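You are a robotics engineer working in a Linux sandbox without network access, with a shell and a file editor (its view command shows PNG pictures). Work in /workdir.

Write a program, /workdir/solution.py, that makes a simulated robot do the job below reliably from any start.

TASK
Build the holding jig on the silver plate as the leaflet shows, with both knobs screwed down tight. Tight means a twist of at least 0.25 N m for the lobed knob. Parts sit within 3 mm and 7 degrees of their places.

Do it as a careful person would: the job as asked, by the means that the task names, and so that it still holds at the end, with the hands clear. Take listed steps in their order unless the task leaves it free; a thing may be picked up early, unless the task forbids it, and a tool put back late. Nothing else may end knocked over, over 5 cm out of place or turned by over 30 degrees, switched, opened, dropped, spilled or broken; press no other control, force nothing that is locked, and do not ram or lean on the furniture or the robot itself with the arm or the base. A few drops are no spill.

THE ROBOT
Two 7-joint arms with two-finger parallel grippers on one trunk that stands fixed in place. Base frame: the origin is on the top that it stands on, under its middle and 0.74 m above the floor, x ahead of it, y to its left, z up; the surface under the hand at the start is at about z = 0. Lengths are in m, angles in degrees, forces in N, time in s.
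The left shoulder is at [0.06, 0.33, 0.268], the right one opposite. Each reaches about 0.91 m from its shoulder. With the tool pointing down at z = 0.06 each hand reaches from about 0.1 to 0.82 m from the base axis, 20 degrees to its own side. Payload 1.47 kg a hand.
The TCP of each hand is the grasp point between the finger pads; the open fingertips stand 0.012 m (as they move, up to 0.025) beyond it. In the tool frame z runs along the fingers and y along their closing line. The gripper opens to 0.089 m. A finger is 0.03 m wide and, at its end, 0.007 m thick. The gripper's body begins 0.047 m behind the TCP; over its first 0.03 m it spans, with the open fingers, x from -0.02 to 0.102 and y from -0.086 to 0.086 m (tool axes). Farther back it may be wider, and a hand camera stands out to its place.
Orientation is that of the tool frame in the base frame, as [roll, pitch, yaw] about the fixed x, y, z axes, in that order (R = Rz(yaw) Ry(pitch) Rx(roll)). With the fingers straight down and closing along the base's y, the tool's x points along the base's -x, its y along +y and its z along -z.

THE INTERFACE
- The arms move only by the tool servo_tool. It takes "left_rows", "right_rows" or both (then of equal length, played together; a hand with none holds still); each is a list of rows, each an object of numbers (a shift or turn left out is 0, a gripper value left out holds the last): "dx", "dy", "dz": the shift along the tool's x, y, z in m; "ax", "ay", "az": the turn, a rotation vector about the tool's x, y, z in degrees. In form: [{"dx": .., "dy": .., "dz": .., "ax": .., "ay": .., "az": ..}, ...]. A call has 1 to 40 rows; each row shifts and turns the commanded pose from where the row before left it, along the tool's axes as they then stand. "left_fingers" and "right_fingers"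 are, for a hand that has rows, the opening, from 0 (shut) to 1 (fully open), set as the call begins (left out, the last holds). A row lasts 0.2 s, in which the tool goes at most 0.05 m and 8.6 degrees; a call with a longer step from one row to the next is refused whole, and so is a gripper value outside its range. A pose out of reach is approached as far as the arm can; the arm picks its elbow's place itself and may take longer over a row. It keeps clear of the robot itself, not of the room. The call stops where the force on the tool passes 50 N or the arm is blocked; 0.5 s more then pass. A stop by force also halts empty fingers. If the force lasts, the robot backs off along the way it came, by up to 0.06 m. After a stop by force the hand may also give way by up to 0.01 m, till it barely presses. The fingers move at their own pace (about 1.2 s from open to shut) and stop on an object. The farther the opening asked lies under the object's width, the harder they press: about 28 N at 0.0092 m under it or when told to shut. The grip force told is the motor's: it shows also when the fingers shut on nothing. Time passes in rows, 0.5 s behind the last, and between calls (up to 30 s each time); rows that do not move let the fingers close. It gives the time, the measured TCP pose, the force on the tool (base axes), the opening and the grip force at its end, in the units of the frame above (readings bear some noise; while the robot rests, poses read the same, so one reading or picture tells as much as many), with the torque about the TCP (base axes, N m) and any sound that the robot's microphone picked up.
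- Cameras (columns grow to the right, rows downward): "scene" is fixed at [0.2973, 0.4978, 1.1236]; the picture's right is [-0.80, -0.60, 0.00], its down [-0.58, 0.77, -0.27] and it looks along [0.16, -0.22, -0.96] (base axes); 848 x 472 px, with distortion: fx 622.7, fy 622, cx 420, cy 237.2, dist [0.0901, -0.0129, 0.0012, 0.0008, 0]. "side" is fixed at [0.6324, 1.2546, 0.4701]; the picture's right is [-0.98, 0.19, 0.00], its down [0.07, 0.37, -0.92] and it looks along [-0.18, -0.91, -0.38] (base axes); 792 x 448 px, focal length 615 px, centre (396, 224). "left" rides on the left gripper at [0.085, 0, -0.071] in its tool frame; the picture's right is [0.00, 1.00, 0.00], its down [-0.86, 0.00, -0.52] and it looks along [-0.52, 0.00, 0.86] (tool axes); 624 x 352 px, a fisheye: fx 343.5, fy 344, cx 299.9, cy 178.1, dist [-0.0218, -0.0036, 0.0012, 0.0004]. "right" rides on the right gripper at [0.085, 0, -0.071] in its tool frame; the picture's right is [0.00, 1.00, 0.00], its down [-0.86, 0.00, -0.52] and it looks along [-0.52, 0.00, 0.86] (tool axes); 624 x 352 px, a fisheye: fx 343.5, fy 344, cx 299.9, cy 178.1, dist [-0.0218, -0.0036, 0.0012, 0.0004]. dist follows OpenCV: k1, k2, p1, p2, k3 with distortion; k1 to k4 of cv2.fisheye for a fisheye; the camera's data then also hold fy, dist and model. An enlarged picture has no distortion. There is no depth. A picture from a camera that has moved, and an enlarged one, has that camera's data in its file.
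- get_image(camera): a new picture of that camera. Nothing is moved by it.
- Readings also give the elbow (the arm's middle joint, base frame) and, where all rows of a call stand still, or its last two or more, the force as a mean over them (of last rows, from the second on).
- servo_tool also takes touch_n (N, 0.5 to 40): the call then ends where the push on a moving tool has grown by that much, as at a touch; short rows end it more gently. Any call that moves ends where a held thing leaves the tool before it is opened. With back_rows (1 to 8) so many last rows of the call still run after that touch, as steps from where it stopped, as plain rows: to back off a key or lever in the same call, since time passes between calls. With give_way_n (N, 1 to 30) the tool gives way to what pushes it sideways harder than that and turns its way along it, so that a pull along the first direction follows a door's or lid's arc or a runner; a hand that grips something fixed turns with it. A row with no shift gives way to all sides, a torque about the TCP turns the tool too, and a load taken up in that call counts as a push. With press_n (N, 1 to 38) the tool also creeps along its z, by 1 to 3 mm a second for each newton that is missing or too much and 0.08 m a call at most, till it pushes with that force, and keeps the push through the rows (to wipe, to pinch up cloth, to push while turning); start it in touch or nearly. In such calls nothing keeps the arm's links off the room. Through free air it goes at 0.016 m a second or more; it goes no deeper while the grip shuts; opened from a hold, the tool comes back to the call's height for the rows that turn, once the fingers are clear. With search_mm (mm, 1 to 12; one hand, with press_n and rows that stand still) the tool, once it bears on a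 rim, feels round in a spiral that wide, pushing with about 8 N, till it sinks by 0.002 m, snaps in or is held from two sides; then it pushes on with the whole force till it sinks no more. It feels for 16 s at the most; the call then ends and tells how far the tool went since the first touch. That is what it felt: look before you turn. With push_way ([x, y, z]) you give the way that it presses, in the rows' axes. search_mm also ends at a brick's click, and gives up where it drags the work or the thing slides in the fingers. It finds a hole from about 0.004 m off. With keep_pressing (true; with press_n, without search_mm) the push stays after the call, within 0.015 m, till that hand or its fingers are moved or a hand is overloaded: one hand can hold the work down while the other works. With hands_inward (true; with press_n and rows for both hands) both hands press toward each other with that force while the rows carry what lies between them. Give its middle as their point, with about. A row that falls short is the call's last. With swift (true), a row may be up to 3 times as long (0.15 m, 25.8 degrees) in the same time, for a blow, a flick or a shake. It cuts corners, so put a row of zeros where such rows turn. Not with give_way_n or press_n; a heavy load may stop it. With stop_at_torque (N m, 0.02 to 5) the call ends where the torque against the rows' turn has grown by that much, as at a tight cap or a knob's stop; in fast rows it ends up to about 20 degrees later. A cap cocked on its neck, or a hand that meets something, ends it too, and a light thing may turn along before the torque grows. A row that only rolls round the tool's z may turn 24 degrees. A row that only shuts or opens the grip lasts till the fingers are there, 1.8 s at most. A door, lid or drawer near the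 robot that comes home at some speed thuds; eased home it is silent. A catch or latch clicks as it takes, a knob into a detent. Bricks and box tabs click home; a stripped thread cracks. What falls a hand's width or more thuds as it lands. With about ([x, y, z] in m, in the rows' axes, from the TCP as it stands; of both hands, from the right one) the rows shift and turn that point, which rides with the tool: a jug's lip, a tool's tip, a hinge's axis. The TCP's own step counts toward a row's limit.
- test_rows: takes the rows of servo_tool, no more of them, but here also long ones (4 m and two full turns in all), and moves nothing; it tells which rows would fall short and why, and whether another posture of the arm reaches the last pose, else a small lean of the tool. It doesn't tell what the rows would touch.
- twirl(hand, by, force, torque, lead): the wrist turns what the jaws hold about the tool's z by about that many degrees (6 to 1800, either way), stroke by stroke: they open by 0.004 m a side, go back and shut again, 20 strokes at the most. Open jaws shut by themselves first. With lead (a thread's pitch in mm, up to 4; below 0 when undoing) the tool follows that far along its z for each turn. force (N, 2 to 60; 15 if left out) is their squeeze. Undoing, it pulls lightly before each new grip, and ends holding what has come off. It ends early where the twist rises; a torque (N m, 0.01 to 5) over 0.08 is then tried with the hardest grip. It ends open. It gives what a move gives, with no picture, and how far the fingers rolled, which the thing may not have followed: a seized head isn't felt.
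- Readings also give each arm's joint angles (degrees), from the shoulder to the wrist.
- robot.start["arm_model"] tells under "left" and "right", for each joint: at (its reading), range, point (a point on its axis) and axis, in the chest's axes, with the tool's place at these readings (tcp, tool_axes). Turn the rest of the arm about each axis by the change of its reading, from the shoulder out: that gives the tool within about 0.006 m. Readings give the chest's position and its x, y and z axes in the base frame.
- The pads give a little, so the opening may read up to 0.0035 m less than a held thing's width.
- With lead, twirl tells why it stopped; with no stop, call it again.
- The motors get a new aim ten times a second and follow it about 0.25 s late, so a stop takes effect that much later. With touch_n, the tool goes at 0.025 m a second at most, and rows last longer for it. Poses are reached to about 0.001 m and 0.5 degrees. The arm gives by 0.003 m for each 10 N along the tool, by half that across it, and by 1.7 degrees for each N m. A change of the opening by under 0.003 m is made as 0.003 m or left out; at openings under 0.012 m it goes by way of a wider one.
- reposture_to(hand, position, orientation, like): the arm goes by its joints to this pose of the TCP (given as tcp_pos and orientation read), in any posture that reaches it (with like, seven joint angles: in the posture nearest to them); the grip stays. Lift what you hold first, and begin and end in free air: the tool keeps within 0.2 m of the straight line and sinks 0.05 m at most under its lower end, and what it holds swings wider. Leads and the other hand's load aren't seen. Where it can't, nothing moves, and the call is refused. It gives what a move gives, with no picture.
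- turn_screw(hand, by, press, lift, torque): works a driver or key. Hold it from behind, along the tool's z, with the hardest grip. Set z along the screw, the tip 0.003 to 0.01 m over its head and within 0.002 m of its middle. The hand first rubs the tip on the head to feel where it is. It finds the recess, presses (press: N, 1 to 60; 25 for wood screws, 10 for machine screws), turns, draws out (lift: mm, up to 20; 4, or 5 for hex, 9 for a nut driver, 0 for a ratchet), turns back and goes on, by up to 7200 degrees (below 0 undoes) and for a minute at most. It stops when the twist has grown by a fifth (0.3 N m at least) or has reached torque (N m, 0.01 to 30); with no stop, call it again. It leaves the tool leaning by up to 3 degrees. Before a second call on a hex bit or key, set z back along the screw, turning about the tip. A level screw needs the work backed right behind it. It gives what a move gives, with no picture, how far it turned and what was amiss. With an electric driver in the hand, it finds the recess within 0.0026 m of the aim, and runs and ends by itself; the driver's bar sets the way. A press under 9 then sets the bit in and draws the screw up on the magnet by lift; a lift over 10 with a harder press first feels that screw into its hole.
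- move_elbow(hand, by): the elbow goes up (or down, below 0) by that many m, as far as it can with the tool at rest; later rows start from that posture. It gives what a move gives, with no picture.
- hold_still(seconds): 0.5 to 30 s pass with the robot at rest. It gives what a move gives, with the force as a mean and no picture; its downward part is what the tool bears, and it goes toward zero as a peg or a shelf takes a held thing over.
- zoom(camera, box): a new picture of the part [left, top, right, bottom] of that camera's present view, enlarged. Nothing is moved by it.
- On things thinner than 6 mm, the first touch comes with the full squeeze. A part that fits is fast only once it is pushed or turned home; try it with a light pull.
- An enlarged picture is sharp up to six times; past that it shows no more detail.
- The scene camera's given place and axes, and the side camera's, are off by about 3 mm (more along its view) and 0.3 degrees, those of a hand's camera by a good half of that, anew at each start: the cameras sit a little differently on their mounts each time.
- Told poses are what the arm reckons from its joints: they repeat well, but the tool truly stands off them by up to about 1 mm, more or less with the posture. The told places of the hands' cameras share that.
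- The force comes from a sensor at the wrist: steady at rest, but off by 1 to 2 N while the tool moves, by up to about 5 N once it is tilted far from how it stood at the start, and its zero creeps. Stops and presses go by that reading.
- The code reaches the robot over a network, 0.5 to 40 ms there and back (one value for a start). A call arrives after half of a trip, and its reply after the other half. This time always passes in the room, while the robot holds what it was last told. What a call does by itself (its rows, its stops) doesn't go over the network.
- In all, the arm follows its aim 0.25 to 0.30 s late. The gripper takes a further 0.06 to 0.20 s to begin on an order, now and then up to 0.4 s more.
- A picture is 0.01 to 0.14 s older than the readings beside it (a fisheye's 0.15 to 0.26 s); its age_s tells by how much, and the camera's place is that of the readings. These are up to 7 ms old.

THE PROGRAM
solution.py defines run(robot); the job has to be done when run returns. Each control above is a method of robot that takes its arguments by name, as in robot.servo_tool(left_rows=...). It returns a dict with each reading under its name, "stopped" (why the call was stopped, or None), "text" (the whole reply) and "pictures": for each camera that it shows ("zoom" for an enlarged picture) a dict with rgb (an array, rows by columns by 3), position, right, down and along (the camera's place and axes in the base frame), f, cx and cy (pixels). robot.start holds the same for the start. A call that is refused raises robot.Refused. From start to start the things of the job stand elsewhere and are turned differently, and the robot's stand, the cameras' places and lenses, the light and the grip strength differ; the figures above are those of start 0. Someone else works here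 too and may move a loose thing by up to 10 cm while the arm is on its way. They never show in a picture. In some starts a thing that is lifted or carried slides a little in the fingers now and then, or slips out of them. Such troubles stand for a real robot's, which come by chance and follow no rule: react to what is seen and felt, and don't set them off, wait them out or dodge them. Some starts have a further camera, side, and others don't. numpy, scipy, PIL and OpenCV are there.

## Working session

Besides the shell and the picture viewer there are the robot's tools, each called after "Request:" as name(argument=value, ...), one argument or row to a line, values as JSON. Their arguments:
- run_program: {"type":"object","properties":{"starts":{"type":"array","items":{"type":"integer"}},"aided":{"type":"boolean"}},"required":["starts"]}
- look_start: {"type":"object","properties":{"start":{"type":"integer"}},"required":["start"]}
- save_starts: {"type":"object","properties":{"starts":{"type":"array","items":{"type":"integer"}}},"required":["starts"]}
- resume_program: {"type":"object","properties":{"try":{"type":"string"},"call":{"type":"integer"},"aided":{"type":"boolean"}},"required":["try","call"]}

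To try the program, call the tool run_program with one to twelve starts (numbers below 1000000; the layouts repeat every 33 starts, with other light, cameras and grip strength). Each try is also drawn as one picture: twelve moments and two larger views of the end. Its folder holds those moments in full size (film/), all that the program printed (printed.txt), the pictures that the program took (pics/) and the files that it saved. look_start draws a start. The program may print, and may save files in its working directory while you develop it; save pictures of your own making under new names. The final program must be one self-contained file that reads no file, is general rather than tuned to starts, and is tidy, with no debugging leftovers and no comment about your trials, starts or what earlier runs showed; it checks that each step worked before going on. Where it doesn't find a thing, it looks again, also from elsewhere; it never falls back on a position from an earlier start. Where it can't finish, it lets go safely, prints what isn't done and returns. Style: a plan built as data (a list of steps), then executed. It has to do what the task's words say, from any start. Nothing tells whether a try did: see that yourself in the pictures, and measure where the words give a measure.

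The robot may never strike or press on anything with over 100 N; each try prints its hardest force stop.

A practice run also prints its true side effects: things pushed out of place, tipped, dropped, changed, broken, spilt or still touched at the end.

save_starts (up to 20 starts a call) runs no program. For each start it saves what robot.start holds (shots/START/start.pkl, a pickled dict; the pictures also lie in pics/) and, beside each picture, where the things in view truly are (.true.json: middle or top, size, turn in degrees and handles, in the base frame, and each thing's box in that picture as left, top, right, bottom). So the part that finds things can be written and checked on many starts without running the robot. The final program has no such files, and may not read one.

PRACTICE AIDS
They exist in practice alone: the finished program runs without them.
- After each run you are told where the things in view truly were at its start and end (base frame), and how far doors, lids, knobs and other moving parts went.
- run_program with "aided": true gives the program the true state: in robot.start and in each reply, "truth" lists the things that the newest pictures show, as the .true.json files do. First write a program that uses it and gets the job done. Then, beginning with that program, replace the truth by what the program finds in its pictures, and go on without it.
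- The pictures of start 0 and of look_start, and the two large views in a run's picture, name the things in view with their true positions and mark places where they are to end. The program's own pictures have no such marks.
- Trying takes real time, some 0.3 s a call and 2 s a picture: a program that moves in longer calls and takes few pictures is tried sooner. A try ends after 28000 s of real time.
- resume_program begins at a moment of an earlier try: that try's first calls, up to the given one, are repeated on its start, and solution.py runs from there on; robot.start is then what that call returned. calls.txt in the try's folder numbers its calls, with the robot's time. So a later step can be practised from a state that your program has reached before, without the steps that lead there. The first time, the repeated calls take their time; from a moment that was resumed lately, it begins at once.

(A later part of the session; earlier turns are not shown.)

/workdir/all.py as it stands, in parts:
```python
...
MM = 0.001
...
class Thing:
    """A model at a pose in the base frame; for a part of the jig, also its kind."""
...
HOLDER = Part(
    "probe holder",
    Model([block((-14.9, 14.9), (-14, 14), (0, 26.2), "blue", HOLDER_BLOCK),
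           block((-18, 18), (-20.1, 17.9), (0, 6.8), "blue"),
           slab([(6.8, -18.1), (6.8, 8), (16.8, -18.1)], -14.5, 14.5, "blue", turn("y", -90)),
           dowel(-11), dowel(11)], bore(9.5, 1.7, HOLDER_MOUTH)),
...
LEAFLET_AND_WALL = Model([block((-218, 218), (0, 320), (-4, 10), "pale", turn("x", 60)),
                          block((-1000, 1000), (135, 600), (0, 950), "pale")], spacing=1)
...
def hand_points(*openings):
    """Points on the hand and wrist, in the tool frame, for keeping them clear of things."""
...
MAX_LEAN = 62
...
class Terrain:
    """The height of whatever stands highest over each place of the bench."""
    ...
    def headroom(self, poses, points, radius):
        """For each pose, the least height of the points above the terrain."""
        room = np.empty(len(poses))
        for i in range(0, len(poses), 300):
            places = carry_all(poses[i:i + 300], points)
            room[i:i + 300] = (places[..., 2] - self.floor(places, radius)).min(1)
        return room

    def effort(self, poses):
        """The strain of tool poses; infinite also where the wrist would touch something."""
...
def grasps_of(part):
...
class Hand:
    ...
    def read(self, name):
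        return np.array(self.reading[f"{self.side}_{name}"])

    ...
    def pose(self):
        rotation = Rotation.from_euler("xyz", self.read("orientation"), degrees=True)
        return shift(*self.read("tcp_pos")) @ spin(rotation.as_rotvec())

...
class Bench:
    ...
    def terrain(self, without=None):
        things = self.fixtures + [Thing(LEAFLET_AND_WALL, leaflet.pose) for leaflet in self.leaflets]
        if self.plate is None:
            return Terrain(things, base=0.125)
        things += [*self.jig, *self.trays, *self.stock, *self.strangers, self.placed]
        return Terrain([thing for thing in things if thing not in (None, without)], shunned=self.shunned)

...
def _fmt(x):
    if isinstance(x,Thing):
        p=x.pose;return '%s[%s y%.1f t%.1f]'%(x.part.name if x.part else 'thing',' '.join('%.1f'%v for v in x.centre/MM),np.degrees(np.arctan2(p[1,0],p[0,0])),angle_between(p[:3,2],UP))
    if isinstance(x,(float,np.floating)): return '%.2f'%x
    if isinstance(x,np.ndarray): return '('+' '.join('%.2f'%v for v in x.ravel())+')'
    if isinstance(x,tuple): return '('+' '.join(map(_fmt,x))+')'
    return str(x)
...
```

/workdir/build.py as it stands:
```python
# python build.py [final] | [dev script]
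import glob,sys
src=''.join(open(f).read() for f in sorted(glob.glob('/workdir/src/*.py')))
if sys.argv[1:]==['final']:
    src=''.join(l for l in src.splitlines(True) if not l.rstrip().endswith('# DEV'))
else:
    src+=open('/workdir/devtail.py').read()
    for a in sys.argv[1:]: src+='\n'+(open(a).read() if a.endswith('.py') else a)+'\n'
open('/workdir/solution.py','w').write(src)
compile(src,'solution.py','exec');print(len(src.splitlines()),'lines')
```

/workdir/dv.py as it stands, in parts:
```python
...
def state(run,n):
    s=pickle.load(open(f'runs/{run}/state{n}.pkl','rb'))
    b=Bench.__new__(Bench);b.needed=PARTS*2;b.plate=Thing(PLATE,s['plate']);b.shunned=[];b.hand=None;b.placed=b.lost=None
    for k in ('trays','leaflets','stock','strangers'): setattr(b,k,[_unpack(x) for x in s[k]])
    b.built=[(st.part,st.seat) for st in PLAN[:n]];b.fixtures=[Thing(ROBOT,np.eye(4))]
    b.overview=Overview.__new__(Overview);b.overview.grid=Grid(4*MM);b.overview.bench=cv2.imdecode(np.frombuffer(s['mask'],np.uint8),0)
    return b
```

Request:
run_program(
  starts=[34,36,38,40,46,49],
  aided=true,
)

```text
start 34: the program ran to its end; ended at 194 s after 58 calls; force stops 0; side effects: none; picture: runs/014_start34/film.png
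truly, at the start (base frame, m): jig plate middle [0.454, 0.338, 0.06], turned -135.0 degrees; riser block middle [0.8, 0.45, 0.021], turned 41.0 degrees; load cell middle [0.677, 0.554, 0.029], turned -135.0 degrees; rest pad middle [0.564, 0.531, 0.029], turned -135.0 degrees; probe holder middle [0.695, 0.401, 0.017], turned 136.0 degrees; touch probe middle [0.632, 0.509, 0.041], turned -135.0 degrees; stop post middle [0.59, 0.467, 0.047], turned -135.0 degrees; clamp tower middle [0.779, 0.562, 0.057], turned -135.0 degrees; clamp arm middle [0.737, 0.614, 0.032], turned -135.0 degrees; brass washer middle [0.688, 0.655, 0.032], turned -135.0 degrees; riser block middle [0.349, 0.046, 0.021], turned -38.0 degrees; load cell middle [0.25, 0.127, 0.029], turned -135.0 degrees; rest pad middle [0.136, 0.104, 0.029], turned -135.0 degrees; probe holder middle [0.262, -0.025, 0.024], turned -179.0 degrees; touch probe middle [0.205, 0.082, 0.041], turned -135.0 degrees; stop post middle [0.163, 0.04, 0.047], turned -135.0 degrees
truly, at the end (base frame, m): jig plate middle [0.454, 0.338, 0.06], turned -135.0 degrees; riser block middle [0.8, 0.45, 0.021], turned 41.0 degrees; load cell middle [0.677, 0.554, 0.029], turned -135.0 degrees; rest pad middle [0.564, 0.531, 0.029], turned -135.0 degrees; probe holder middle [0.695, 0.401, 0.017], turned 136.0 degrees; touch probe middle [0.632, 0.509, 0.041], turned -135.0 degrees; stop post middle [0.59, 0.467, 0.047], turned -135.0 degrees; clamp tower middle [0.779, 0.562, 0.057], turned -135.0 degrees; clamp arm middle [0.737, 0.614, 0.032], turned -135.0 degrees; brass washer middle [0.688, 0.655, 0.032], turned -135.0 degrees; riser block middle [0.349, 0.046, 0.021], turned -38.0 degrees; load cell middle [0.25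, 0.127, 0.029], turned -135.0 degrees; rest pad middle [0.136, 0.104, 0.029], turned -135.0 degrees; probe holder middle [0.445, 0.41, 0.033], turned -135.0 degrees; touch probe middle [0.205, 0.082, 0.041], turned -135.0 degrees; stop post middle [0.163, 0.04, 0.047], turned -135.0 degrees
Stopped: the probe holder could not be seated (no probe holder can be grasped).
Not done: right probe holder, left touch probe, right touch probe, left clamp tower, right clamp tower, left clamp arm, right clamp arm, left brass washer, right brass washer, left lobed knob, right lobed knob

start 36: the program ran to its end; ended at 165 s after 68 calls; force stops 0; side effects: none; picture: runs/014_start36/film.png
truly, at the start (base frame, m): jig plate middle [0.427, 0.375, 0.06], turned 136.0 degrees; riser block middle [0.676, 0.358, 0.021], turned -36.0 degrees; load cell middle [0.676, 0.562, 0.029], turned -130.0 degrees; rest pad middle [0.565, 0.529, 0.029], turned -130.0 degrees; probe holder middle [0.73, 0.446, 0.017], turned -123.0 degrees; touch probe middle [0.636, 0.513, 0.041], turned -130.0 degrees; stop post middle [0.597, 0.467, 0.047], turned -130.0 degrees; clamp tower middle [0.776, 0.58, 0.057], turned -130.0 degrees; clamp arm middle [0.73, 0.628, 0.032], turned -130.0 degrees; brass washer middle [0.677, 0.664, 0.032], turned -130.0 degrees; riser block middle [0.23, -0.087, 0.021], turned -44.0 degrees; load cell middle [0.373, 0.022, 0.016], turned -96.0 degrees; rest pad middle [0.124, 0.101, 0.029], turned -131.0 degrees; probe holder middle [0.312, -0.008, 0.017], turned 164.0 degrees; touch probe middle [0.194, 0.084, 0.041], turned -131.0 degrees; stop post middle [0.155, 0.039, 0.047], turned -131.0 degrees
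truly, at the end (base frame, m): jig plate middle [0.427, 0.375, 0.06], turned 136.0 degrees; riser block middle [0.676, 0.358, 0.021], turned -36.0 degrees; load cell middle [0.676, 0.562, 0.029], turned -130.0 degrees; rest pad middle [0.565, 0.529, 0.029], turned -130.0 degrees; probe holder middle [0.73, 0.446, 0.017], turned -123.0 degrees; touch probe middle [0.636, 0.513, 0.041], turned -130.0 degrees; stop post middle [0.597, 0.467, 0.047], turned -130.0 degrees; clamp tower middle [0.776, 0.58, 0.057], turned -130.0 degrees; clamp arm middle [0.73, 0.628, 0.032], turned -130.0 degrees; brass washer middle [0.677, 0.664, 0.032], turned -130.0 degrees; riser block middle [0.23, -0.087, 0.021], turned -44.0 degrees; load cell middle [0.373, 0.022, 0.016], turned -96.0 degrees; rest pad middle [0.124, 0.101, 0.029], turned -131.0 degrees; probe holder middle [0.5, 0.385, 0.033], turned 135.0 degrees; touch probe middle [0.194, 0.084, 0.041], turned -131.0 degrees; stop post middle [0.155, 0.039, 0.047], turned -131.0 degrees
Stopped: the probe holder could not be seated (no probe holder can be grasped).
Not done: right probe holder, left touch probe, right touch probe, left clamp tower, right clamp tower, left clamp arm, right clamp arm, left brass washer, right brass washer, left lobed knob, right lobed knob

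start 38: the program ran to its end; ended at 188 s after 72 calls; force stops 0; side effects: none; picture: runs/014_start38/film.png
truly, at the start (base frame, m): jig plate middle [0.433, 0.364, 0.06], turned -55.0 degrees; riser block middle [0.718, 0.375, 0.021], turned -27.0 degrees; load cell middle [0.68, 0.577, 0.029], turned -128.0 degrees; rest pad middle [0.571, 0.541, 0.029], turned -128.0 degrees; probe holder middle [0.755, 0.405, 0.017], turned -27.0 degrees; touch probe middle [0.642, 0.527, 0.041], turned -128.0 degrees; stop post middle [0.605, 0.48, 0.047], turned -128.0 degrees; clamp tower middle [0.781, 0.598, 0.057], turned -128.0 degrees; clamp arm middle [0.733, 0.644, 0.032], turned -128.0 degrees; brass washer middle [0.679, 0.679, 0.032], turned -128.0 degrees; riser block middle [0.269, -0.031, 0.021], turned 28.0 degrees; load cell middle [0.327, 0.003, 0.016], turned 145.0 degrees; rest pad middle [0.089, 0.137, 0.029], turned -145.0 degrees; probe holder middle [0.403, 0.079, 0.017], turned 161.0 degrees; touch probe middle [0.153, 0.104, 0.041], turned -145.0 degrees; stop post middle [0.104, 0.069, 0.047], turned -145.0 degrees
truly, at the end (base frame, m): jig plate middle [0.433, 0.364, 0.06], turned -55.0 degrees; riser block middle [0.718, 0.375, 0.021], turned -27.0 degrees; load cell middle [0.68, 0.577, 0.029], turned -128.0 degrees; rest pad middle [0.571, 0.541, 0.029], turned -128.0 degrees; probe holder middle [0.755, 0.405, 0.017], turned -27.0 degrees; touch probe middle [0.642, 0.527, 0.041], turned -128.0 degrees; stop post middle [0.605, 0.48, 0.047], turned -128.0 degrees; clamp tower middle [0.781, 0.598, 0.057], turned -128.0 degrees; clamp arm middle [0.733, 0.644, 0.032], turned -128.0 degrees; brass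 washer middle [0.679, 0.679, 0.032], turned -128.0 degrees; riser block middle [0.269, -0.031, 0.021], turned 28.0 degrees; load cell middle [0.327, 0.003, 0.016], turned 145.0 degrees; rest pad middle [0.089, 0.137, 0.029], turned -145.0 degrees; probe holder middle [0.361, 0.367, 0.033], turned -55.0 degrees; touch probe middle [0.153, 0.104, 0.041], turned -145.0 degrees; stop post middle [0.104, 0.069, 0.047], turned -145.0 degrees
Stopped: the probe holder could not be seated (no probe holder can be grasped).
Not done: right probe holder, left touch probe, right touch probe, left clamp tower, right clamp tower, left clamp arm, right clamp arm, left brass washer, right brass washer, left lobed knob, right lobed knob

start 40: the program ran to its end; ended at 193 s after 63 calls; force stops 0; side effects: none; picture: runs/014_start40/film.png
truly, at the start (base frame, m): jig plate middle [0.489, 0.373, 0.06], turned -135.0 degrees; riser block middle [0.795, 0.463, 0.021], turned 12.0 degrees; load cell middle [0.711, 0.602, 0.029], turned -136.0 degrees; rest pad middle [0.597, 0.582, 0.029], turned -136.0 degrees; probe holder middle [0.712, 0.448, 0.024], turned -133.0 degrees; touch probe middle [0.665, 0.559, 0.041], turned -136.0 degrees; stop post middle [0.622, 0.517, 0.047], turned -136.0 degrees; clamp tower middle [0.813, 0.608, 0.057], turned -136.0 degrees; clamp arm middle [0.773, 0.661, 0.032], turned -136.0 degrees; brass washer middle [0.725, 0.704, 0.032], turned -136.0 degrees; riser block middle [0.341, 0.018, 0.021], turned 106.0 degrees; load cell middle [0.274, -0.045, 0.016], turned 156.0 degrees; rest pad middle [0.129, 0.191, 0.029], turned -152.0 degrees; probe holder middle [0.452, 0.095, 0.017], turned 110.0 degrees; touch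 probe middle [0.188, 0.15, 0.041], turned -152.0 degrees; stop post middle [0.135, 0.122, 0.047], turned -152.0 degrees
truly, at the end (base frame, m): jig plate middle [0.489, 0.373, 0.06], turned -135.0 degrees; riser block middle [0.795, 0.463, 0.021], turned 12.0 degrees; load cell middle [0.711, 0.602, 0.029], turned -136.0 degrees; rest pad middle [0.597, 0.582, 0.029], turned -136.0 degrees; probe holder middle [0.48, 0.446, 0.033], turned -135.0 degrees; touch probe middle [0.665, 0.559, 0.041], turned -136.0 degrees; stop post middle [0.622, 0.517, 0.047], turned -136.0 degrees; clamp tower middle [0.813, 0.608, 0.057], turned -136.0 degrees; clamp arm middle [0.773, 0.661, 0.032], turned -136.0 degrees; brass washer middle [0.725, 0.704, 0.032], turned -136.0 degrees; riser block middle [0.341, 0.018, 0.021], turned 106.0 degrees; load cell middle [0.274, -0.045, 0.016], turned 156.0 degrees; rest pad middle [0.129, 0.191, 0.029], turned -152.0 degrees; probe holder middle [0.452, 0.095, 0.017], turned 110.0 degrees; touch probe middle [0.188, 0.15, 0.041], turned -152.0 degrees; stop post middle [0.135, 0.122, 0.047], turned -152.0 degrees
Stopped: the probe holder could not be seated (no probe holder can be grasped).
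Not done: right probe holder, left touch probe, right touch probe, left clamp tower, right clamp tower, left clamp arm, right clamp arm, left brass washer, right brass washer, left lobed knob, right lobed knob

start 46: the program ran to its end; ended at 184 s after 59 calls; force stops 0; side effects: none; picture: runs/014_start46/film.png
truly, at the start (base frame, m): jig plate middle [0.501, 0.33, 0.06], turned 140.0 degrees; riser block middle [0.678, 0.452, 0.032], turned -127.0 degrees; load cell middle [0.794, 0.439, 0.016], turned -19.0 degrees; rest pad middle [0.579, 0.533, 0.029], turned -127.0 degrees; probe holder middle [0.732, 0.521, 0.037], turned -127.0 degrees; touch probe middle [0.65, 0.52, 0.041], turned -127.0 degrees; stop post middle [0.613, 0.472, 0.047], turned -127.0 degrees; clamp tower middle [0.788, 0.592, 0.057], turned -127.0 degrees; clamp arm middle [0.74, 0.638, 0.032], turned -127.0 degrees; brass washer middle [0.686, 0.672, 0.032], turned -127.0 degrees; riser block middle [0.235, -0.069, 0.021], turned -136.0 degrees; load cell middle [0.234, 0.142, 0.029], turned -138.0 degrees; rest pad middle [0.12, 0.125, 0.029], turned -138.0 degrees; probe holder middle [0.379, -0.017, 0.017], turned 4.0 degrees; touch probe middle [0.187, 0.1, 0.041], turned -138.0 degrees; stop post middle [0.143, 0.059, 0.047], turned -138.0 degrees
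truly, at the end (base frame, m): jig plate middle [0.501, 0.33, 0.06], turned 140.0 degrees; riser block middle [0.678, 0.452, 0.032], turned -127.0 degrees; load cell middle [0.794, 0.439, 0.016], turned -19.0 degrees; rest pad middle [0.579, 0.533, 0.029], turned -127.0 degrees; probe holder middle [0.572, 0.346, 0.033], turned 140.0 degrees; touch probe middle [0.65, 0.52, 0.041], turned -127.0 degrees; stop post middle [0.613, 0.472, 0.047], turned -127.0 degrees; clamp tower middle [0.788, 0.592, 0.057], turned -127.0 degrees; clamp arm middle [0.74, 0.638, 0.032], turned -127.0 degrees; brass washer middle [0.686, 0.672, 0.032], turned -127.0 degrees; riser block middle [0.235, -0.069, 0.021], turned -136.0 degrees; load cell middle [0.234, 0.142, 0.029], turned -138.0 degrees; rest pad middle [0.12, 0.125, 0.029], turned -138.0 degrees; probe holder middle [0.4, -0.073, 0.017], turned 16.0 degrees; touch probe middle [0.187, 0.1, 0.041], turned -138.0 degrees; stop post middle [0.143, 0.059, 0.047], turned -138.0 degrees
Stopped: the probe holder could not be seated (there is no free way for the arm).
Not done: right probe holder, left touch probe, right touch probe, left clamp tower, right clamp tower, left clamp arm, right clamp arm, left brass washer, right brass washer, left lobed knob, right lobed knob

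start 49: the program ran to its end; ended at 639 s after 155 calls; force stops 0; side effects: none; picture: runs/014_start49/film.png
truly, at the start (base frame, m): jig plate middle [0.454, 0.338, 0.06], turned -135.0 degrees; riser block middle [0.802, 0.46, 0.021], turned 32.0 degrees; load cell middle [0.68, 0.571, 0.029], turned -138.0 degrees; rest pad middle [0.566, 0.554, 0.029], turned -138.0 degrees; probe holder middle [0.634, 0.348, 0.017], turned -59.0 degrees; touch probe middle [0.633, 0.529, 0.041], turned -138.0 degrees; stop post middle [0.588, 0.489, 0.047], turned -138.0 degrees; clamp tower middle [0.782, 0.573, 0.057], turned -138.0 degrees; clamp arm middle [0.744, 0.628, 0.032], turned -138.0 degrees; brass washer middle [0.697, 0.672, 0.032], turned -138.0 degrees; riser block middle [0.274, -0.059, 0.021], turned -109.0 degrees; load cell middle [0.358, 0.01, 0.016], turned -120.0 degrees; rest pad middle [0.112, 0.133, 0.029], turned -142.0 degrees; probe holder middle [0.258, 0.084, 0.037], turned -142.0 degrees; touch probe middle [0.177, 0.103, 0.041], turned -142.0 degrees; stop post middle [0.13, 0.066, 0.047], turned -142.0 degrees
truly, at the end (base frame, m): jig plate middle [0.45, 0.338, 0.06], turned -134.0 degrees; riser block middle [0.802, 0.46, 0.021], turned 32.0 degrees; load cell middle [0.68, 0.571, 0.029], turned -138.0 degrees; rest pad middle [0.566, 0.554, 0.029], turned -138.0 degrees; probe holder middle [0.378, 0.347, 0.033], turned -135.0 degrees; touch probe middle [0.633, 0.529, 0.041], turned -138.0 degrees; stop post middle [0.588, 0.489, 0.047], turned -138.0 degrees; clamp tower middle [0.782, 0.573, 0.057], turned -138.0 degrees; clamp arm middle [0.744, 0.628, 0.032], turned -138.0 degrees; brass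 washer middle [0.533, 0.397, 0.105], turned 158.0 degrees; riser block middle [0.274, -0.059, 0.021], turned -109.0 degrees; load cell middle [0.358, 0.01, 0.016], turned -120.0 degrees; rest pad middle [0.112, 0.133, 0.029], turned -142.0 degrees; probe holder middle [0.44, 0.41, 0.033], turned -134.0 degrees; touch probe middle [0.177, 0.103, 0.041], turned -142.0 degrees; stop post middle [0.13, 0.066, 0.047], turned -142.0 degrees
```

```bash
cd /workdir; for s in 34 46; do echo "--- $s"; grep -v -e locate -e "nest " -e calibrate runs/014_start$s/log.txt | uniq | cut -c1-200; done
```

```text
--- 34
33 #3 mount (0.16 -1.31 -0.11) (0.05 0.23 -0.01) rest 0.25 thing[455.0 338.7 60.0 y-135.1 t0.0]
43 #4 follow 2.58 0.54
44 #5 sites (672.70 533.08 22.40) (346.03 42.48 0.00) (261.45 -28.89 0.00) (692.14 397.50 0.00) (799.14 447.06 0.00) (724.95 27.30 0.00) (-41.69 -315.53 0.00) (102.87 -407.25 0.00) (-149.64 -364.70 0.
50 #5 follow 3.29 0.19
54 #7 identify 2 load cell[675.6 553.9 28.1 y121.2 t0.9] 0.64
74 #8 identify 3 load cell[676.2 554.0 27.6 y-138.1 t0.6] 0.66
74 #8 sites (346.03 42.48 0.00) (261.45 -28.89 0.00) (692.14 397.50 0.00) (799.14 447.06 0.00) (724.95 27.30 0.00) (-41.69 -315.53 0.00) (102.87 -407.25 0.00) (-149.64 -364.70 0.00)
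105 #8 follow 2.67 0.19
108 #10 identify 2 None 0
108 #10 identify 2 riser block[348.5 46.7 19.8 y142.9 t0.4] 0.82
108 #10 sites (261.45 -28.89 0.00) (692.14 397.50 0.00) (799.14 447.06 0.00) (724.30 26.68 0.00) (-41.69 -315.53 0.00) (102.87 -407.25 0.00) (-149.64 -364.70 0.00)
117 #12 identify 2 None 0
117 #12 identify 2 probe holder[261.1 -12.0 22.4 y-179.2 t35.7] 0.56
117 #12 identify 2 probe holder[261.3 -24.5 23.9 y-178.9 t52.8] 0.82
117 #12 sites (692.14 397.50 0.00) (799.14 447.06 0.00) (724.30 26.68 0.00) (-41.67 -315.47 0.00) (102.87 -407.25 0.00) (-149.64 -364.70 0.00)
137 #14 identify 2 None 0
137 #14 identify 2 probe holder[694.5 400.8 16.0 y135.6 t109.7] 0.81
137 #14 sites (799.14 447.06 0.00) (724.30 26.68 0.00) (-41.67 -315.47 0.00) (102.87 -407.25 0.00) (-149.64 -364.70 0.00)
154 #16 identify 2 None 0
154 #16 identify 2 riser block[798.9 450.7 20.0 y-139.1 t0.9] 0.90
154 #16 sites (724.30 26.68 0.00) (-41.67 -315.47 0.00) (102.87 -407.25 0.00) (-149.64 -364.70 0.00)
154 #16 === STEP 0 left stop post
154 #16 === STEP 1 right stop post
154 #16 === STEP 2 left riser block
154 #16 === STEP 3 right riser block
154 #16 === STEP 4 left load cell
154 #16 === STEP 5 right load cell
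154 #16 === STEP 6 left rest pad
154 #16 === STEP 7 right rest pad
154 #16 === STEP 8 left probe holder
154 #16 choose probe holder[261.3 -24.5 23.9 y-178.9 t52.8] 13.60 grasp (0.00 10.07 48.48) 20.00
160 #16 follow 2.12 0.45
160 #17 track probe holder[261.3 -24.5 23.7 y-178.9 t52.8] 0.91 (0.19 0.11)
165 #17 grip 29.90 30 (0.20 0.11 0.47) (0.20 0.30 0.10)
167 #17 deliver 0.39 inf
174 #18 sight (0.67 0.04 0.09)
174 #18 hold 0.93 (0.17 -0.09 0.32) 0.45 slid 0.93 (0.12 -0.10 0.42) 0.71
177 #18 felt -0.14
180 #18 pressed -0.32 (-0.90 -0.60 0.20)
183 #19 sight (0.20 -0.18 -0.03)
183 #19 measure 0.92 (-0.25 0.12 -0.13) 0.16 0.92
183 #19 === STEP 9 right probe holder
183 #19 SETBACK probe holder no probe holder can be grasped
185 #19 SETBACK probe holder no probe holder can be grasped
187 #19 SETBACK probe holder no probe holder can be grasped
188 #19 SETBACK probe holder no probe holder can be grasped
--- 46
32 #3 mount (0.08 0.50 -1.64) (-0.01 0.02 -0.02) rest 0.18 thing[501.4 329.7 60.0 y139.8 t0.0]
38 #3 follow 1.87 0.67
44 #4 follow 2.81 0.70
45 #5 sites (782.73 432.44 0.00) (371.84 -22.73 0.00) (226.84 -81.01 0.00) (-43.93 -341.47 0.00) (-191.03 -298.07 0.00)
52 #5 follow 2.85 0.25
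60 #7 identify 2 None 0
60 #7 identify 2 load cell[794.3 439.2 15.5 y-5.1 t0.5] 0.79
60 #7 sites (371.84 -22.73 0.00) (226.84 -81.01 0.00) (-43.97 -341.45 0.00) (-191.03 -298.07 0.00)
71 #7 follow 1.81 0.32
75 #9 identify 2 None 0
75 #9 identify 2 probe holder[380.1 -16.0 16.4 y4.7 t110.1] 0.70
87 #10 identify 3 probe holder[380.1 -16.1 16.6 y4.7 t110.2] 0.70
87 #10 identify 3 probe holder[380.1 -16.2 16.7 y4.7 t110.2] 0.70
87 #10 sites (226.84 -81.01 0.00) (-43.98 -341.42 0.00) (-191.03 -298.07 0.00)
112 #12 identify 2 None 0
112 #12 identify 2 riser block[235.3 -69.0 20.0 y43.6 t0.2] 0.77
112 #12 sites (213.46 -98.02 0.00) (-43.98 -341.42 0.00) (-191.03 -298.07 0.00)
112 #12 === STEP 0 left stop post
112 #12 === STEP 1 right stop post
112 #12 === STEP 2 left riser block
112 #12 === STEP 3 right riser block
112 #12 === STEP 4 left load cell
112 #12 === STEP 5 right load cell
112 #12 === STEP 6 left rest pad
112 #12 === STEP 7 right rest pad
112 #12 === STEP 8 left probe holder
112 #12 choose probe holder[732.5 521.2 37.5 y-128.1 t0.0] 4.87 grasp (-0.00 -6.29 42.72) 10.00
121 #12 follow 2.06 0.35
121 #13 track probe holder[732.8 520.8 37.2 y-127.7 t0.4] 0.91 (0.48 0.55)
126 #13 grip 30.00 30 (-0.48 0.26 -0.82) (-0.20 0.00 0.30)
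128 #13 deliver 0.10 inf
133 #14 sight (0.18 -0.01 -0.31)
133 #14 hold 0.88 (0.13 0.26 0.74) 0.39 slid 0.78 (-1.90 -0.01 4.29) 2.17
136 #14 felt 7.82
155 #14 searched 0.32 (-0.70 -0.50 0.40) (0.57 0.71)
157 #14 pressed 0.21 (-0.70 -0.20 0.40)
160 #15 sight (0.05 0.10 -0.01)
160 #15 measure 0.88 (0.24 0.13 -0.45) 0.23 0.88
160 #15 === STEP 9 right probe holder
160 #15 choose probe holder[380.1 -16.2 16.7 y4.7 t110.2] 25.39 grasp (0.00 16.88 27.28) 100.00
165 #15 follow 1.78 0.34
166 #16 track probe holder[379.7 -16.3 16.4 y4.7 t110.7] 0.87 (0.54 0.66)
171 #16 grip 30.00 30 (-0.23 -0.21 -0.39) (-0.10 0.20 -0.20)
173 #16 deliver inf 19.32
173 #16 SETBACK probe holder there is no free way for the arm
175 #16 deliver inf 19.32
175 #16 SETBACK probe holder there is no free way for the arm
177 #16 deliver inf 19.32
177 #16 SETBACK probe holder there is no free way for the arm
179 #16 deliver inf 20.52
179 #16 SETBACK probe holder there is no free way for the arm
180 #16 SETBACK probe holder there is no free way for the arm
182 #16 SETBACK probe holder there is no free way for the arm
184 #16 SETBACK probe holder there is no free way for the arm
```

```bash
cd /workdir && for s in 49; do echo "--- $s"; grep -v -e locate -e "nest " -e calibrate runs/014_start$s/log.txt | uniq | cut -c1-200; done; grep -e twirl -e search runs/014_start49/moves.txt | cut -c1-700
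```

```text
--- 49
19 #-1 follow 1.82 0.41
23 #0 follow 1.58 0.52
31 #3 mount (-2.78 0.88 3.28) (-0.10 0.00 -0.03) rest 0.18 thing[452.4 338.4 60.0 y-134.9 t0.0]
42 #4 follow 1.72 0.30
43 #5 sites (813.14 460.97 0.00) (368.88 15.10 0.00) (641.03 348.16 0.00) (286.20 -58.22 0.00) (-8.01 -281.01 0.00) (-145.08 -279.68 0.00)
58 #7 identify 2 None 0
58 #7 identify 2 riser block[803.2 458.3 21.2 y32.2 t0.2] 0.68
58 #7 identify 2 riser block[803.2 458.3 21.2 y32.2 t0.3] 0.68
74 #8 identify 3 riser block[802.6 458.6 21.1 y-146.6 t0.6] 0.72
74 #8 identify 3 riser block[802.6 458.6 21.1 y33.4 t0.6] 0.72
74 #8 sites (368.88 15.10 0.00) (641.03 348.16 0.00) (286.20 -58.22 0.00) (-8.01 -281.01 0.00) (-145.08 -279.68 0.00)
111 #8 follow 3.91 0.32
120 #8 follow 3.42 0.39
131 #9 follow 5.27 0.14
138 #9 follow 3.66 0.57
138 #10 identify 2 None 0
138 #10 identify 2 load cell[358.4 8.7 14.9 y7.7 t0.8] 0.68
161 #10 follow 3.17 0.28
171 #11 identify 3 load cell[358.5 8.8 14.9 y-148.8 t0.7] 0.70
171 #11 identify 3 load cell[358.5 8.8 14.9 y-5.7 t0.6] 0.70
171 #11 sites (641.03 348.16 0.00) (286.20 -58.22 0.00) (-8.01 -281.01 0.00) (-145.08 -279.68 0.00)
200 #13 identify 2 None 0
200 #13 identify 2 probe holder[634.9 346.7 16.5 y-57.9 t109.7] 0.76
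200 #13 sites (286.20 -58.22 0.00) (-8.01 -281.01 0.00) (-145.08 -279.68 0.00)
213 #15 identify 2 None 0
213 #15 identify 2 riser block[274.2 -60.5 20.2 y-108.8 t0.2] 0.80
213 #15 sites (295.26 -32.47 0.00) (-7.79 -280.78 0.00) (-145.08 -279.68 0.00)
213 #15 === STEP 0 left stop post
213 #15 === STEP 1 right stop post
213 #15 === STEP 2 left riser block
213 #15 === STEP 3 right riser block
213 #15 === STEP 4 left load cell
213 #15 === STEP 5 right load cell
213 #15 === STEP 6 left rest pad
213 #15 === STEP 7 right rest pad
213 #15 === STEP 8 left probe holder
213 #15 choose probe holder[258.7 82.2 37.5 y-141.3 t0.0] 4.79 grasp (-0.00 -1.63 42.18) 0.00
219 #16 track probe holder[258.1 82.7 37.4 y-141.5 t0.2] 0.88 (0.81 0.27)
224 #16 grip 30.00 30 (-0.09 -0.31 -0.66) (0.50 0.30 0.50)
226 #16 deliver 0.07 inf
231 #17 sight (-0.53 -0.54 0.09)
231 #17 hold 0.78 (-0.68 0.21 0.42) 0.41 slid 0.79 (-1.37 0.20 1.30) 1.24
234 #17 felt 8.27
244 #17 searched 0.01 (0.30 -0.30 0.60) (-0.90 -1.02)
246 #17 pressed 0.10 (0.60 0.10 0.60)
250 #18 sight (0.06 -0.21 -0.02)
250 #18 measure 0.87 (-0.48 -0.28 0.29) 0.46 0.87
250 #18 === STEP 9 right probe holder
250 #18 choose probe holder[634.9 346.7 16.5 y-57.9 t109.7] 27.30 grasp (0.00 37.28 30.29) 80.00
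256 #19 track probe holder[635.3 346.8 16.4 y-58.4 t109.4] 0.87 (0.52 0.60)
261 #19 grip 30.00 30 (-0.10 0.39 -0.61) (0.40 0.10 0.80)
263 #19 deliver inf 12.78
270 #19 follow 1.51 0.39
270 #20 hold 0.85 (0.41 0.22 0.17) 0.46 slid 0.86 (0.28 0.25 0.37) 0.48
276 #20 choose probe holder[430.2 611.4 22.8 y-0.2 t30.6] 5.23 grasp (-0.00 2.56 40.10) 10.00
280 #21 track probe holder[429.8 611.4 22.7 y-0.1 t30.5] 0.91 (0.44 0.21)
285 #21 grip 30.00 30 (-0.08 -0.60 0.42) (0.10 0.00 0.40)
287 #21 deliver 0.10 inf
292 #22 sight (-0.58 -0.52 -0.03)
292 #22 hold 0.86 (1.44 0.23 0.72) 0.87 slid 0.87 (1.59 0.22 0.64) 1.16
294 #22 felt 7.92
313 #22 searched -0.60 (0.50 0.10 0.20) (-0.29 -1.13)
315 #22 pressed -0.60 (0.10 -0.20 0.70)
318 #23 sight (0.02 -0.04 -0.00)
318 #23 measure 0.89 (0.55 0.71 0.35) 0.82 0.89
318 #23 === STEP 10 left touch probe
318 #23 === STEP 11 right touch probe
318 #23 === STEP 12 left clamp tower
318 #23 choose clamp tower[329.9 137.3 57.1 y-142.7 t0.0] 6.64 grasp (-7.52 0.00 68.82) 10.00
324 #24 track clamp tower[329.7 137.2 56.7 y-141.5 t0.7] 0.88 (0.62 1.32)
329 #24 grip 30.00 30 (0.08 -0.75 -0.55) (-0.60 1.60 0.80)
331 #24 deliver 0.85 inf
336 #24 follow 1.62 0.31
336 #25 sight (0.35 -0.73 0.24)
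336 #25 hold 0.79 (-0.22 0.37 -0.02) 0.83 slid 0.81 (-0.78 0.42 0.46) 1.13
338 #25 felt 99.69
348 #25 searched 19.05 (0.60 -0.20 -1.70) (0.59 -0.69)
367 #25 searched -0.49 (3.60 0.80 -0.20) (0.90 -1.24)
369 #25 pressed -0.49 (6.10 1.60 -1.40)
373 #25 follow 2.14 0.33
373 #26 sight (-0.13 0.11 0.00)
373 #26 measure 0.81 (1.35 0.54 -0.14) 0.62 0.66
373 #26 === STEP 13 right clamp tower
373 #26 === STEP 14 left clamp arm
373 #26 choose clamp arm[294.5 193.2 32.3 y-141.6 t0.0] 8.28 grasp (12.39 0.00 28.00) 0.00
378 #27 track clamp arm[295.0 193.9 32.0 y-142.1 t0.4] 0.72 (0.91 0.59)
383 #27 grip 17.90 18 (-0.73 0.21 0.39) (0.50 0.30 0.10)
385 #27 deliver 0.60 inf
389 #28 sight (-0.37 -0.67 0.08)
389 #28 hold 0.72 (0.28 0.35 0.03) 0.83 slid 0.72 (0.38 0.35 -0.08) 0.86
393 #28 felt 0.43
395 #28 pressed 0.27 (-0.50 0.00 0.40)
398 #29 sight (-0.91 -1.13 -0.02)
398 #29 measure 0.82 (0.22 0.40 -0.90) 1.29 0.82
398 #29 === STEP 15 right clamp arm
398 #29 === STEP 16 left brass washer
398 #29 choose brass washer[698.4 670.7 32.4 y-138.2 t0.0] 9.07 grasp (-3.97 0.00 -19.54) 170.00
402 #29 follow 1.82 0.39
402 #30 track brass washer[698.2 670.8 32.7 y26.8 t179.9] 0.85 (0.32 0.05)
407 #30 grip 22.70 23 (-0.18 -0.02 -0.35) (0.30 -0.30 0.20)
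409 #30 deliver 0.70 inf
413 #30 follow 1.59 0.37
413 #31 sight (-0.54 -0.13 0.01)
413 #31 hold 0.84 (0.15 0.31 0.19) 0.17 slid 0.83 (-0.25 0.29 0.63) 0.20
417 #31 felt 2.68
417 #31 pressed 2.68 (0.40 -0.30 0.50)
420 #32 sight (-0.73 -0.43 0.09)
420 #32 measure 0.81 (-0.39 0.12 0.35) 0.04 0.81
420 #32 === STEP 17 right brass washer
420 #32 === STEP 18 left lobed knob
420 #32 choose lobed knob[632.6 612.3 33.4 y-108.1 t0.0] 3.35 grasp (-0.00 -0.00 28.90) 0.00
423 #33 track lobed knob[632.9 612.1 33.5 y132.1 t0.2] 0.82 (0.43 0.24)
428 #33 grip 36.40 38 (0.39 0.07 0.03) (0.50 -0.20 0.10)
430 #33 deliver 0.00 inf
435 #33 follow 1.89 0.26
435 #34 sight (0.36 -0.29 0.10)
435 #34 hold 0.67 (-0.31 0.32 -0.09) 1.15 slid 0.68 (-3.65 0.21 3.10) 2.16
437 #34 felt 10.37
456 #34 searched 6.78 (1.10 -0.10 0.20) (2.00 -4.54)
459 #34 pressed 6.39 (1.20 -0.10 0.40)
462 #35 sight (-2.46 -0.19 0.19)
462 #35 measure 0.81 (0.94 -0.87 8.32) 0.27 0.81
537 #35 twirl 1800.00 None 4.60
601 #35 twirl 1800.00 None 7.30
625 #35 twirl 1444.05 the twist at the wrist rose to the torque asked for 7.00
628 #36 sight (-0.42 -1.96 -0.02)
628 #36 measure 0.40 (-0.45 -0.85 -0.73) 10.62 0.40
632 #37 sight (-1.92 0.16 -0.13)
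632 #37 measure 0.72 (0.60 -0.66 -1.33) 30.66 0.72
632 #37 === STEP 19 right lobed knob
243.3 servo_tool {'left_rows': 2, 'press_n': 12, 'push_way': [-0.0, -0.0, 1.0], 'search_mm': 3} -> [0.4438, 0.4105, 0.0599] F[-0.3, -0.2, 1.2] M[0.05, 0.02, 0.01] gap30.0 q[-6, 3, -6, 146, 3, 30, -59] left joints allow a turn about the tool's z of: [110.0, -230.0] | the left tool went since the first touch: [-0.0013, 0.0008, 0.0003] | stopped in row 2 (left hand): it sank and bears again, or is held from two sides; the commanded pose is now the measured one
312.2 servo_tool {'left_rows': 2, 'press_n': 12, 'push_way': [0.19, -0.0, 0.98], 'search_mm': 3} -> [0.3837, 0.3456, 0.0588] F[-0.2, -3.4, 9.9] M[-0.3, 0.14, -0.04] gap30.0 q[0, -3, 0, 152, -12, 39, -35] left joints allow a turn about the tool's z of: [140.0, -210.0] | the left tool went since the first touch: [-0.0009, 0.0004, -0.0003]
346.4 servo_tool {'left_rows': 2, 'press_n': 12, 'push_way': [-0.17, -0.01, 0.99], 'search_mm': 3} -> [0.5435, 0.4009, 0.1063] F[0.2, -0.2, -1.8] M[0.03, 0.06, 0.0] gap30.0 q[13, 10, -20, 130, -4, 33, 42] left joints allow a turn about the tool's z of: [220.0, -180.0] | the left tool went since the first touch: [-0.0009, -0.0002, -0.0799]
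366.2 servo_tool {'left_rows': 2, 'press_n': 12, 'push_way': [-0.16, -0.01, 0.99], 'search_mm': 3} -> [0.5417, 0.4007, 0.086] F[3.2, 1.9, 4.1] M[0.13, 0.04, 0.04] gap30.0 q[13, 12, -20, 132, -4, 28, 42] left joints allow a turn about the tool's z of: [230.0, -180.0] | the left tool went since the first touch: [-0.0016, -0.0005, -0.0004]
454.7 servo_tool {'left_rows': 2, 'press_n': 12, 'push_way': [0.02, -0.01, 1.0], 'search_mm': 3} -> [0.5336, 0.3971, 0.1442] F[11.9, -5.5, 6.0] M[0.06, 0.28, 0.04] gap36.4 q[13, 8, -22, 123, 6, 49, 62] left joints allow a turn about the tool's z of: [240.0, -110.0] | the left tool went since the first touch: [-0.0043, 0.0011, -0.0008]
537.4 twirl {'hand': 'left', 'by': 1800.0, 'torque': 0.4, 'lead': 1.25} -> [0.5335, 0.3966, 0.1448] F[0.6, -0.2, -0.3] M[0.02, 0.08, 0.0] gap54.9 q[-12, 7, 4, 123, 0, 50, -153] fingers rolled: 1120.0 | strokes: 7
600.9 twirl {'hand': 'left', 'by': 1800.0, 'torque': 0.4, 'lead': 1.25} -> [0.534, 0.3969, 0.1421] F[0.6, -0.3, -0.2] M[0.05, 0.09, 0.01] gap54.9 q[-13, 8, 5, 123, -1, 49, -152] fingers rolled: 900.0 | strokes: 6
625.1 twirl {'hand': 'left', 'by': 1444.05, 'torque': 0.4, 'lead': 1.25} -> [0.5338, 0.3968, 0.1424] F[0.7, 0.0, 0.0] M[-0.01, 0.11, 0.0] gap54.9 q[-1, 7, -7, 123, 1, 49, 38] fingers rolled: 30.0 | strokes: 2 | stopped: the twist at the wrist rose to the torque asked for
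```

```bash
cd /workdir && cat > t.py <<'EOF'
exec(open('dv.py').read())
def why(b,thing):
    part=thing.part;g=grasps_of(part);ter=b.terrain(without=thing)
    tools=(np.array([thing.pose@t for t in part.twins])[:,None]@g.poses).reshape(-1,4,4)
    W=np.tile(g.widths,len(part.twins));O=np.tile(g.openings,len(part.twins))
    lean=np.degrees(np.arccos(-tools[:,2,2]));ok=(lean<MAX_LEAN)&(np.abs(tools[:,2,1])<0.5)
    print(_fmt(thing),'usable',ok.sum())
    e=ter.effort(tools[ok]);print(' effort ok',np.isfinite(e).sum())
    for w,o in set(zip(W[ok],O[ok])):
        k=ok&(W==w)&(O==o);pts=hand_points(int(w),int(o))
        room=ter.headroom(tools[k],pts,2);e=np.isfinite(ter.effort(tools[k]))
        print(' ',w,o,k.sum(),'room ok',(room>2*MM).sum(),'both',((room>2*MM)&e).sum(),'best room',room.max()/MM)
        for nm,ths in dict(bare=[],trays=b.trays,stock=[x for x in b.stock if x is not thing],str=b.strangers,leaf=[Thing(LEAFLET_AND_WALL,l.pose) for l in b.leaflets],jig=b.jig).items():
            print('    ',nm,((Terrain(ths).headroom(tools[k],pts,2)>2*MM)&e).sum(),end='')
        print()
for s in (34,36,38,40):
    b=state(f'014_start{s}',9);print(s,[_fmt(x) for x in b.strangers])
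    for th in b.stock:
        if th.part is HOLDER: why(b,th)
EOF
python t.py; cut -c1-150 runs/014_start34/moves.txt | sed -n 8,40p
```

```text
34 ['thing[724.3 26.7 27.5 y0.0 t0.0]', 'thing[-41.7 -315.5 27.5 y0.0 t0.0]', 'thing[102.9 -407.2 27.5 y0.0 t0.0]', 'thing[-149.6 -364.7 27.5 y0.0 t0.0]']
probe holder[694.5 400.8 16.0 y135.6 t109.7] usable 208
 effort ok 18
  30 46 208 room ok 1 both 0 best room 2.2059474140405655
     bare 16     trays 0     stock 16     str 16     leaf 16     jig 16
36 ['thing[-84.0 10.2 27.5 y0.0 t0.0]', 'thing[-38.2 -328.0 27.5 y0.0 t0.0]']
probe holder[729.7 446.0 16.3 y-123.2 t109.8] usable 208
 effort ok 208
  30 46 208 room ok 0 both 0 best room 0.6536450237035751
     bare 125     trays 3     stock 28     str 125     leaf 125     jig 125
38 []
probe holder[754.9 404.7 15.9 y-26.4 t110.2] usable 208
 effort ok 208
  30 46 208 room ok 0 both 0 best room -17.841892316937447
     bare 122     trays 122     stock 0     str 122     leaf 39     jig 122
40 []
probe holder[452.8 95.0 16.4 y110.4 t109.8] usable 208
 effort ok 88
  30 46 208 room ok 0 both 0 best room -68.67502629756927
     bare 71     trays 71     stock 71     str 71     leaf 0     jig 71
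32.9 move_elbow {'hand': 'left', 'by': 0.2} -> [0.4522, 0.3343, 0.1702] F[0.0, 0.1, 0.3] M[-0.01, 0.0, -0.01] gap88.9 q[-45, -15, 43, 138, 12, 53, 120
37.9 servo_tool {'left_rows': 11, 'left_fingers': 1.0} -> [0.6133, 0.5987, 0.2345] F[0.1, 0.0, -0.1] M[-0.01, 0.01, -0.01] gap88.9 q[-46, 32, 29, 76, 
43.0 servo_tool {'left_rows': 19, 'left_fingers': 1.0} -> [0.281, 0.183, 0.2356] F[-0.1, 0.2, 0.1] M[-0.02, -0.02, -0.01] gap88.9 q[-13, -55, 36, 150,
44.4 move_elbow {'hand': 'left', 'by': 0.2} -> [0.2813, 0.1836, 0.2359] F[-0.1, 0.2, 0.2] M[-0.03, -0.02, -0.01] gap88.9 q[26, -43, 7, 151, 4, 72, 90]
50.5 servo_tool {'left_rows': 22, 'left_fingers': 1.0} -> [0.6343, 0.5726, 0.1379] F[0.0, 0.1, 0.2] M[0.0, 0.01, -0.01] gap88.9 q[-10, 33, -23, 92, 37
54.0 servo_tool {'left_rows': 14, 'left_fingers': 1.0} -> [0.6784, 0.5427, 0.1513] F[-0.2, -0.1, -0.1] M[0.0, -0.02, -0.01] gap88.9 q[-5, 38, -18, 80,
73.5 servo_tool {'left_rows': 6, 'left_fingers': 1.0} -> [0.6837, 0.5627, 0.1384] F[-0.1, 0.0, -0.1] M[0.01, 0.0, 0.0] gap88.9 q[-9, 40, -15, 77, 8, 5
104.7 servo_tool {'left_rows': 24, 'left_fingers': 1.0} -> [0.3287, -0.012, 0.1131] F[-0.3, -0.1, -0.1] M[0.01, -0.03, -0.02] gap88.9 q[38, 12, 21, 12
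107.9 servo_tool {'left_rows': 13, 'left_fingers': 1.0} -> [0.2887, 0.0427, 0.1138] F[0.0, 0.1, 0.0] M[-0.02, 0.0, -0.01] gap88.9 q[39, -15, 18, 156, 
113.6 servo_tool {'left_rows': 6, 'left_fingers': 1.0} -> [0.2056, -0.0442, 0.1126] F[0.0, 0.0, 0.5] M[0.0, 0.04, 0.0] gap88.9 q[44, -2, 33, 140, -26,
117.3 servo_tool {'left_rows': 15, 'left_fingers': 1.0} -> [0.2713, -0.0639, 0.1237] F[-0.4, 0.0, -0.3] M[0.0, -0.05, -0.02] gap88.9 q[38, 9, 25, 124,
134.2 servo_tool {'left_rows': 27, 'left_fingers': 1.0} -> [0.6924, 0.455, 0.1122] F[0.0, 0.2, 0.0] M[-0.03, -0.01, -0.01] gap88.9 q[-10, 47, -12, 68,
137.3 servo_tool {'left_rows': 12, 'left_fingers': 1.0} -> [0.7023, 0.4035, 0.1292] F[-0.1, 0.3, -0.4] M[-0.05, -0.02, -0.01] gap88.9 q[2, 36, -10, 86
145.4 servo_tool {'left_rows': 17, 'left_fingers': 1.0} -> [0.7374, 0.5094, 0.1387] F[0.0, 0.2, -0.2] M[-0.04, -0.01, -0.01] gap88.9 q[-8, 47, -19, 68
153.7 servo_tool {'left_rows': 38, 'left_fingers': 1.0} -> [0.7099, 0.3579, 0.1716] F[-0.2, 0.1, -0.3] M[0.0, -0.02, -0.01] gap88.9 q[-11, 29, 15, 92,
160.3 servo_tool {'left_rows': 20, 'left_fingers': 0.52} -> [0.2603, -0.0034, 0.112] F[0.0, 0.7, -0.1] M[-0.1, 0.0, 0.0] gap46.3 q[18, -16, 40, 157, 8
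163.7 servo_tool {'left_rows': 13, 'touch_n': 6} -> [0.2612, -0.0044, 0.053] F[0.1, 0.3, 0.0] M[-0.03, 0.01, -0.02] gap46.3 q[18, 2, 42, 153, 101, 15,
165.2 servo_tool {'left_rows': 2, 'left_fingers': 0.0} -> [0.2612, -0.0044, 0.0529] F[0.2, 0.3, 0.1] M[-0.05, 0.03, -0.02] gap29.9 q[18, 2, 42, 153, 1
167.2 servo_tool {'left_rows': 7} -> [0.2607, -0.005, 0.0875] F[0.0, 0.4, -0.9] M[-0.05, 0.0, -0.01] gap29.9 q[18, -9, 42, 156, 88, 21, -110] left joi
173.9 servo_tool {'left_rows': 30} -> [0.4523, 0.4031, 0.0972] F[-0.4, -0.3, -1.0] M[0.02, -0.05, -0.03] gap29.9 q[-29, 9, 26, 130, -22, 58, -34] left
177.4 servo_tool {'left_rows': 12, 'touch_n': 5} -> [0.4514, 0.4028, 0.0672] F[-0.6, -0.3, 0.3] M[0.04, 0.03, -0.03] gap29.9 q[-28, 13, 25, 130, -25, 
178.4 servo_tool {'left_rows': 2, 'press_n': 10, 'push_way': [0.35, -0.0, 0.94]} -> [0.4516, 0.4029, 0.067] F[-5.7, -0.6, 12.5] M[-0.06, 0.2, -0.04] g
179.5 servo_tool {'left_rows': 4, 'touch_n': 1} -> [0.4516, 0.4029, 0.067] F[-0.9, -0.6, 0.2] M[0.07, -0.01, -0.05] gap29.9 q[-28, 13, 24, 130, -25, 5
180.8 servo_tool {'left_rows': 2, 'left_fingers': 0.52} -> [0.4516, 0.4029, 0.067] F[-0.3, -0.3, -0.3] M[0.04, -0.02, -0.03] gap45.5 q[-28, 13, 24, 13
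182.8 servo_tool {'left_rows': 7} -> [0.4517, 0.4035, 0.1263] F[-0.1, -0.3, -0.3] M[0.04, 0.01, -0.02] gap45.5 q[-28, 6, 25, 128, -19, 63, -36] left j
184.8 servo_tool {'left_rows': 6, 'touch_n': 15} -> [0.4513, 0.4032, 0.1464] F[0.0, -0.2, -0.2] M[0.03, 0.02, -0.02] gap45.5 q[-28, 3, 25, 127, -18, 6
186.6 servo_tool {'left_rows': 6, 'touch_n': 15} -> [0.4515, 0.4029, 0.1664] F[-0.3, -0.4, -0.2] M[0.04, -0.02, -0.04] gap45.5 q[-28, 2, 25, 125, -17,
188.3 servo_tool {'left_rows': 6, 'touch_n': 15} -> [0.4514, 0.4027, 0.1864] F[-0.2, -0.7, -0.5] M[0.1, 0.01, -0.05] gap45.5 q[-28, 0, 25, 124, -16, 7
194.2 servo_tool {'left_rows': 24, 'left_fingers': 1.0} -> [-0.0304, 0.8421, 0.3504] F[-0.1, -0.3, 0.1] M[0.03, -0.02, -0.01] gap88.9 q[-77, 9, -26, 8
```

View /workdir/runs/014_start34/pics/004_scene.png

```text
The path /workdir/runs/014_start34/pics/004_scene.png does not exist. Please provide a valid path.
```

```bash
cd /workdir && cat > t.py <<'EOF'
import cv2,glob,numpy as np
ims=[cv2.resize(cv2.imread(sorted(glob.glob(f'runs/014_start{s}/pics/*_scene.png'))[1]),None,fx=0.8,fy=0.8,interpolation=cv2.INTER_AREA) for s in (34,36,38,40)]
cv2.imwrite('v/a.png',np.vstack([np.hstack(ims[:2]),np.hstack(ims[2:])]))
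EOF
python t.py
```

```text
(no output)
```

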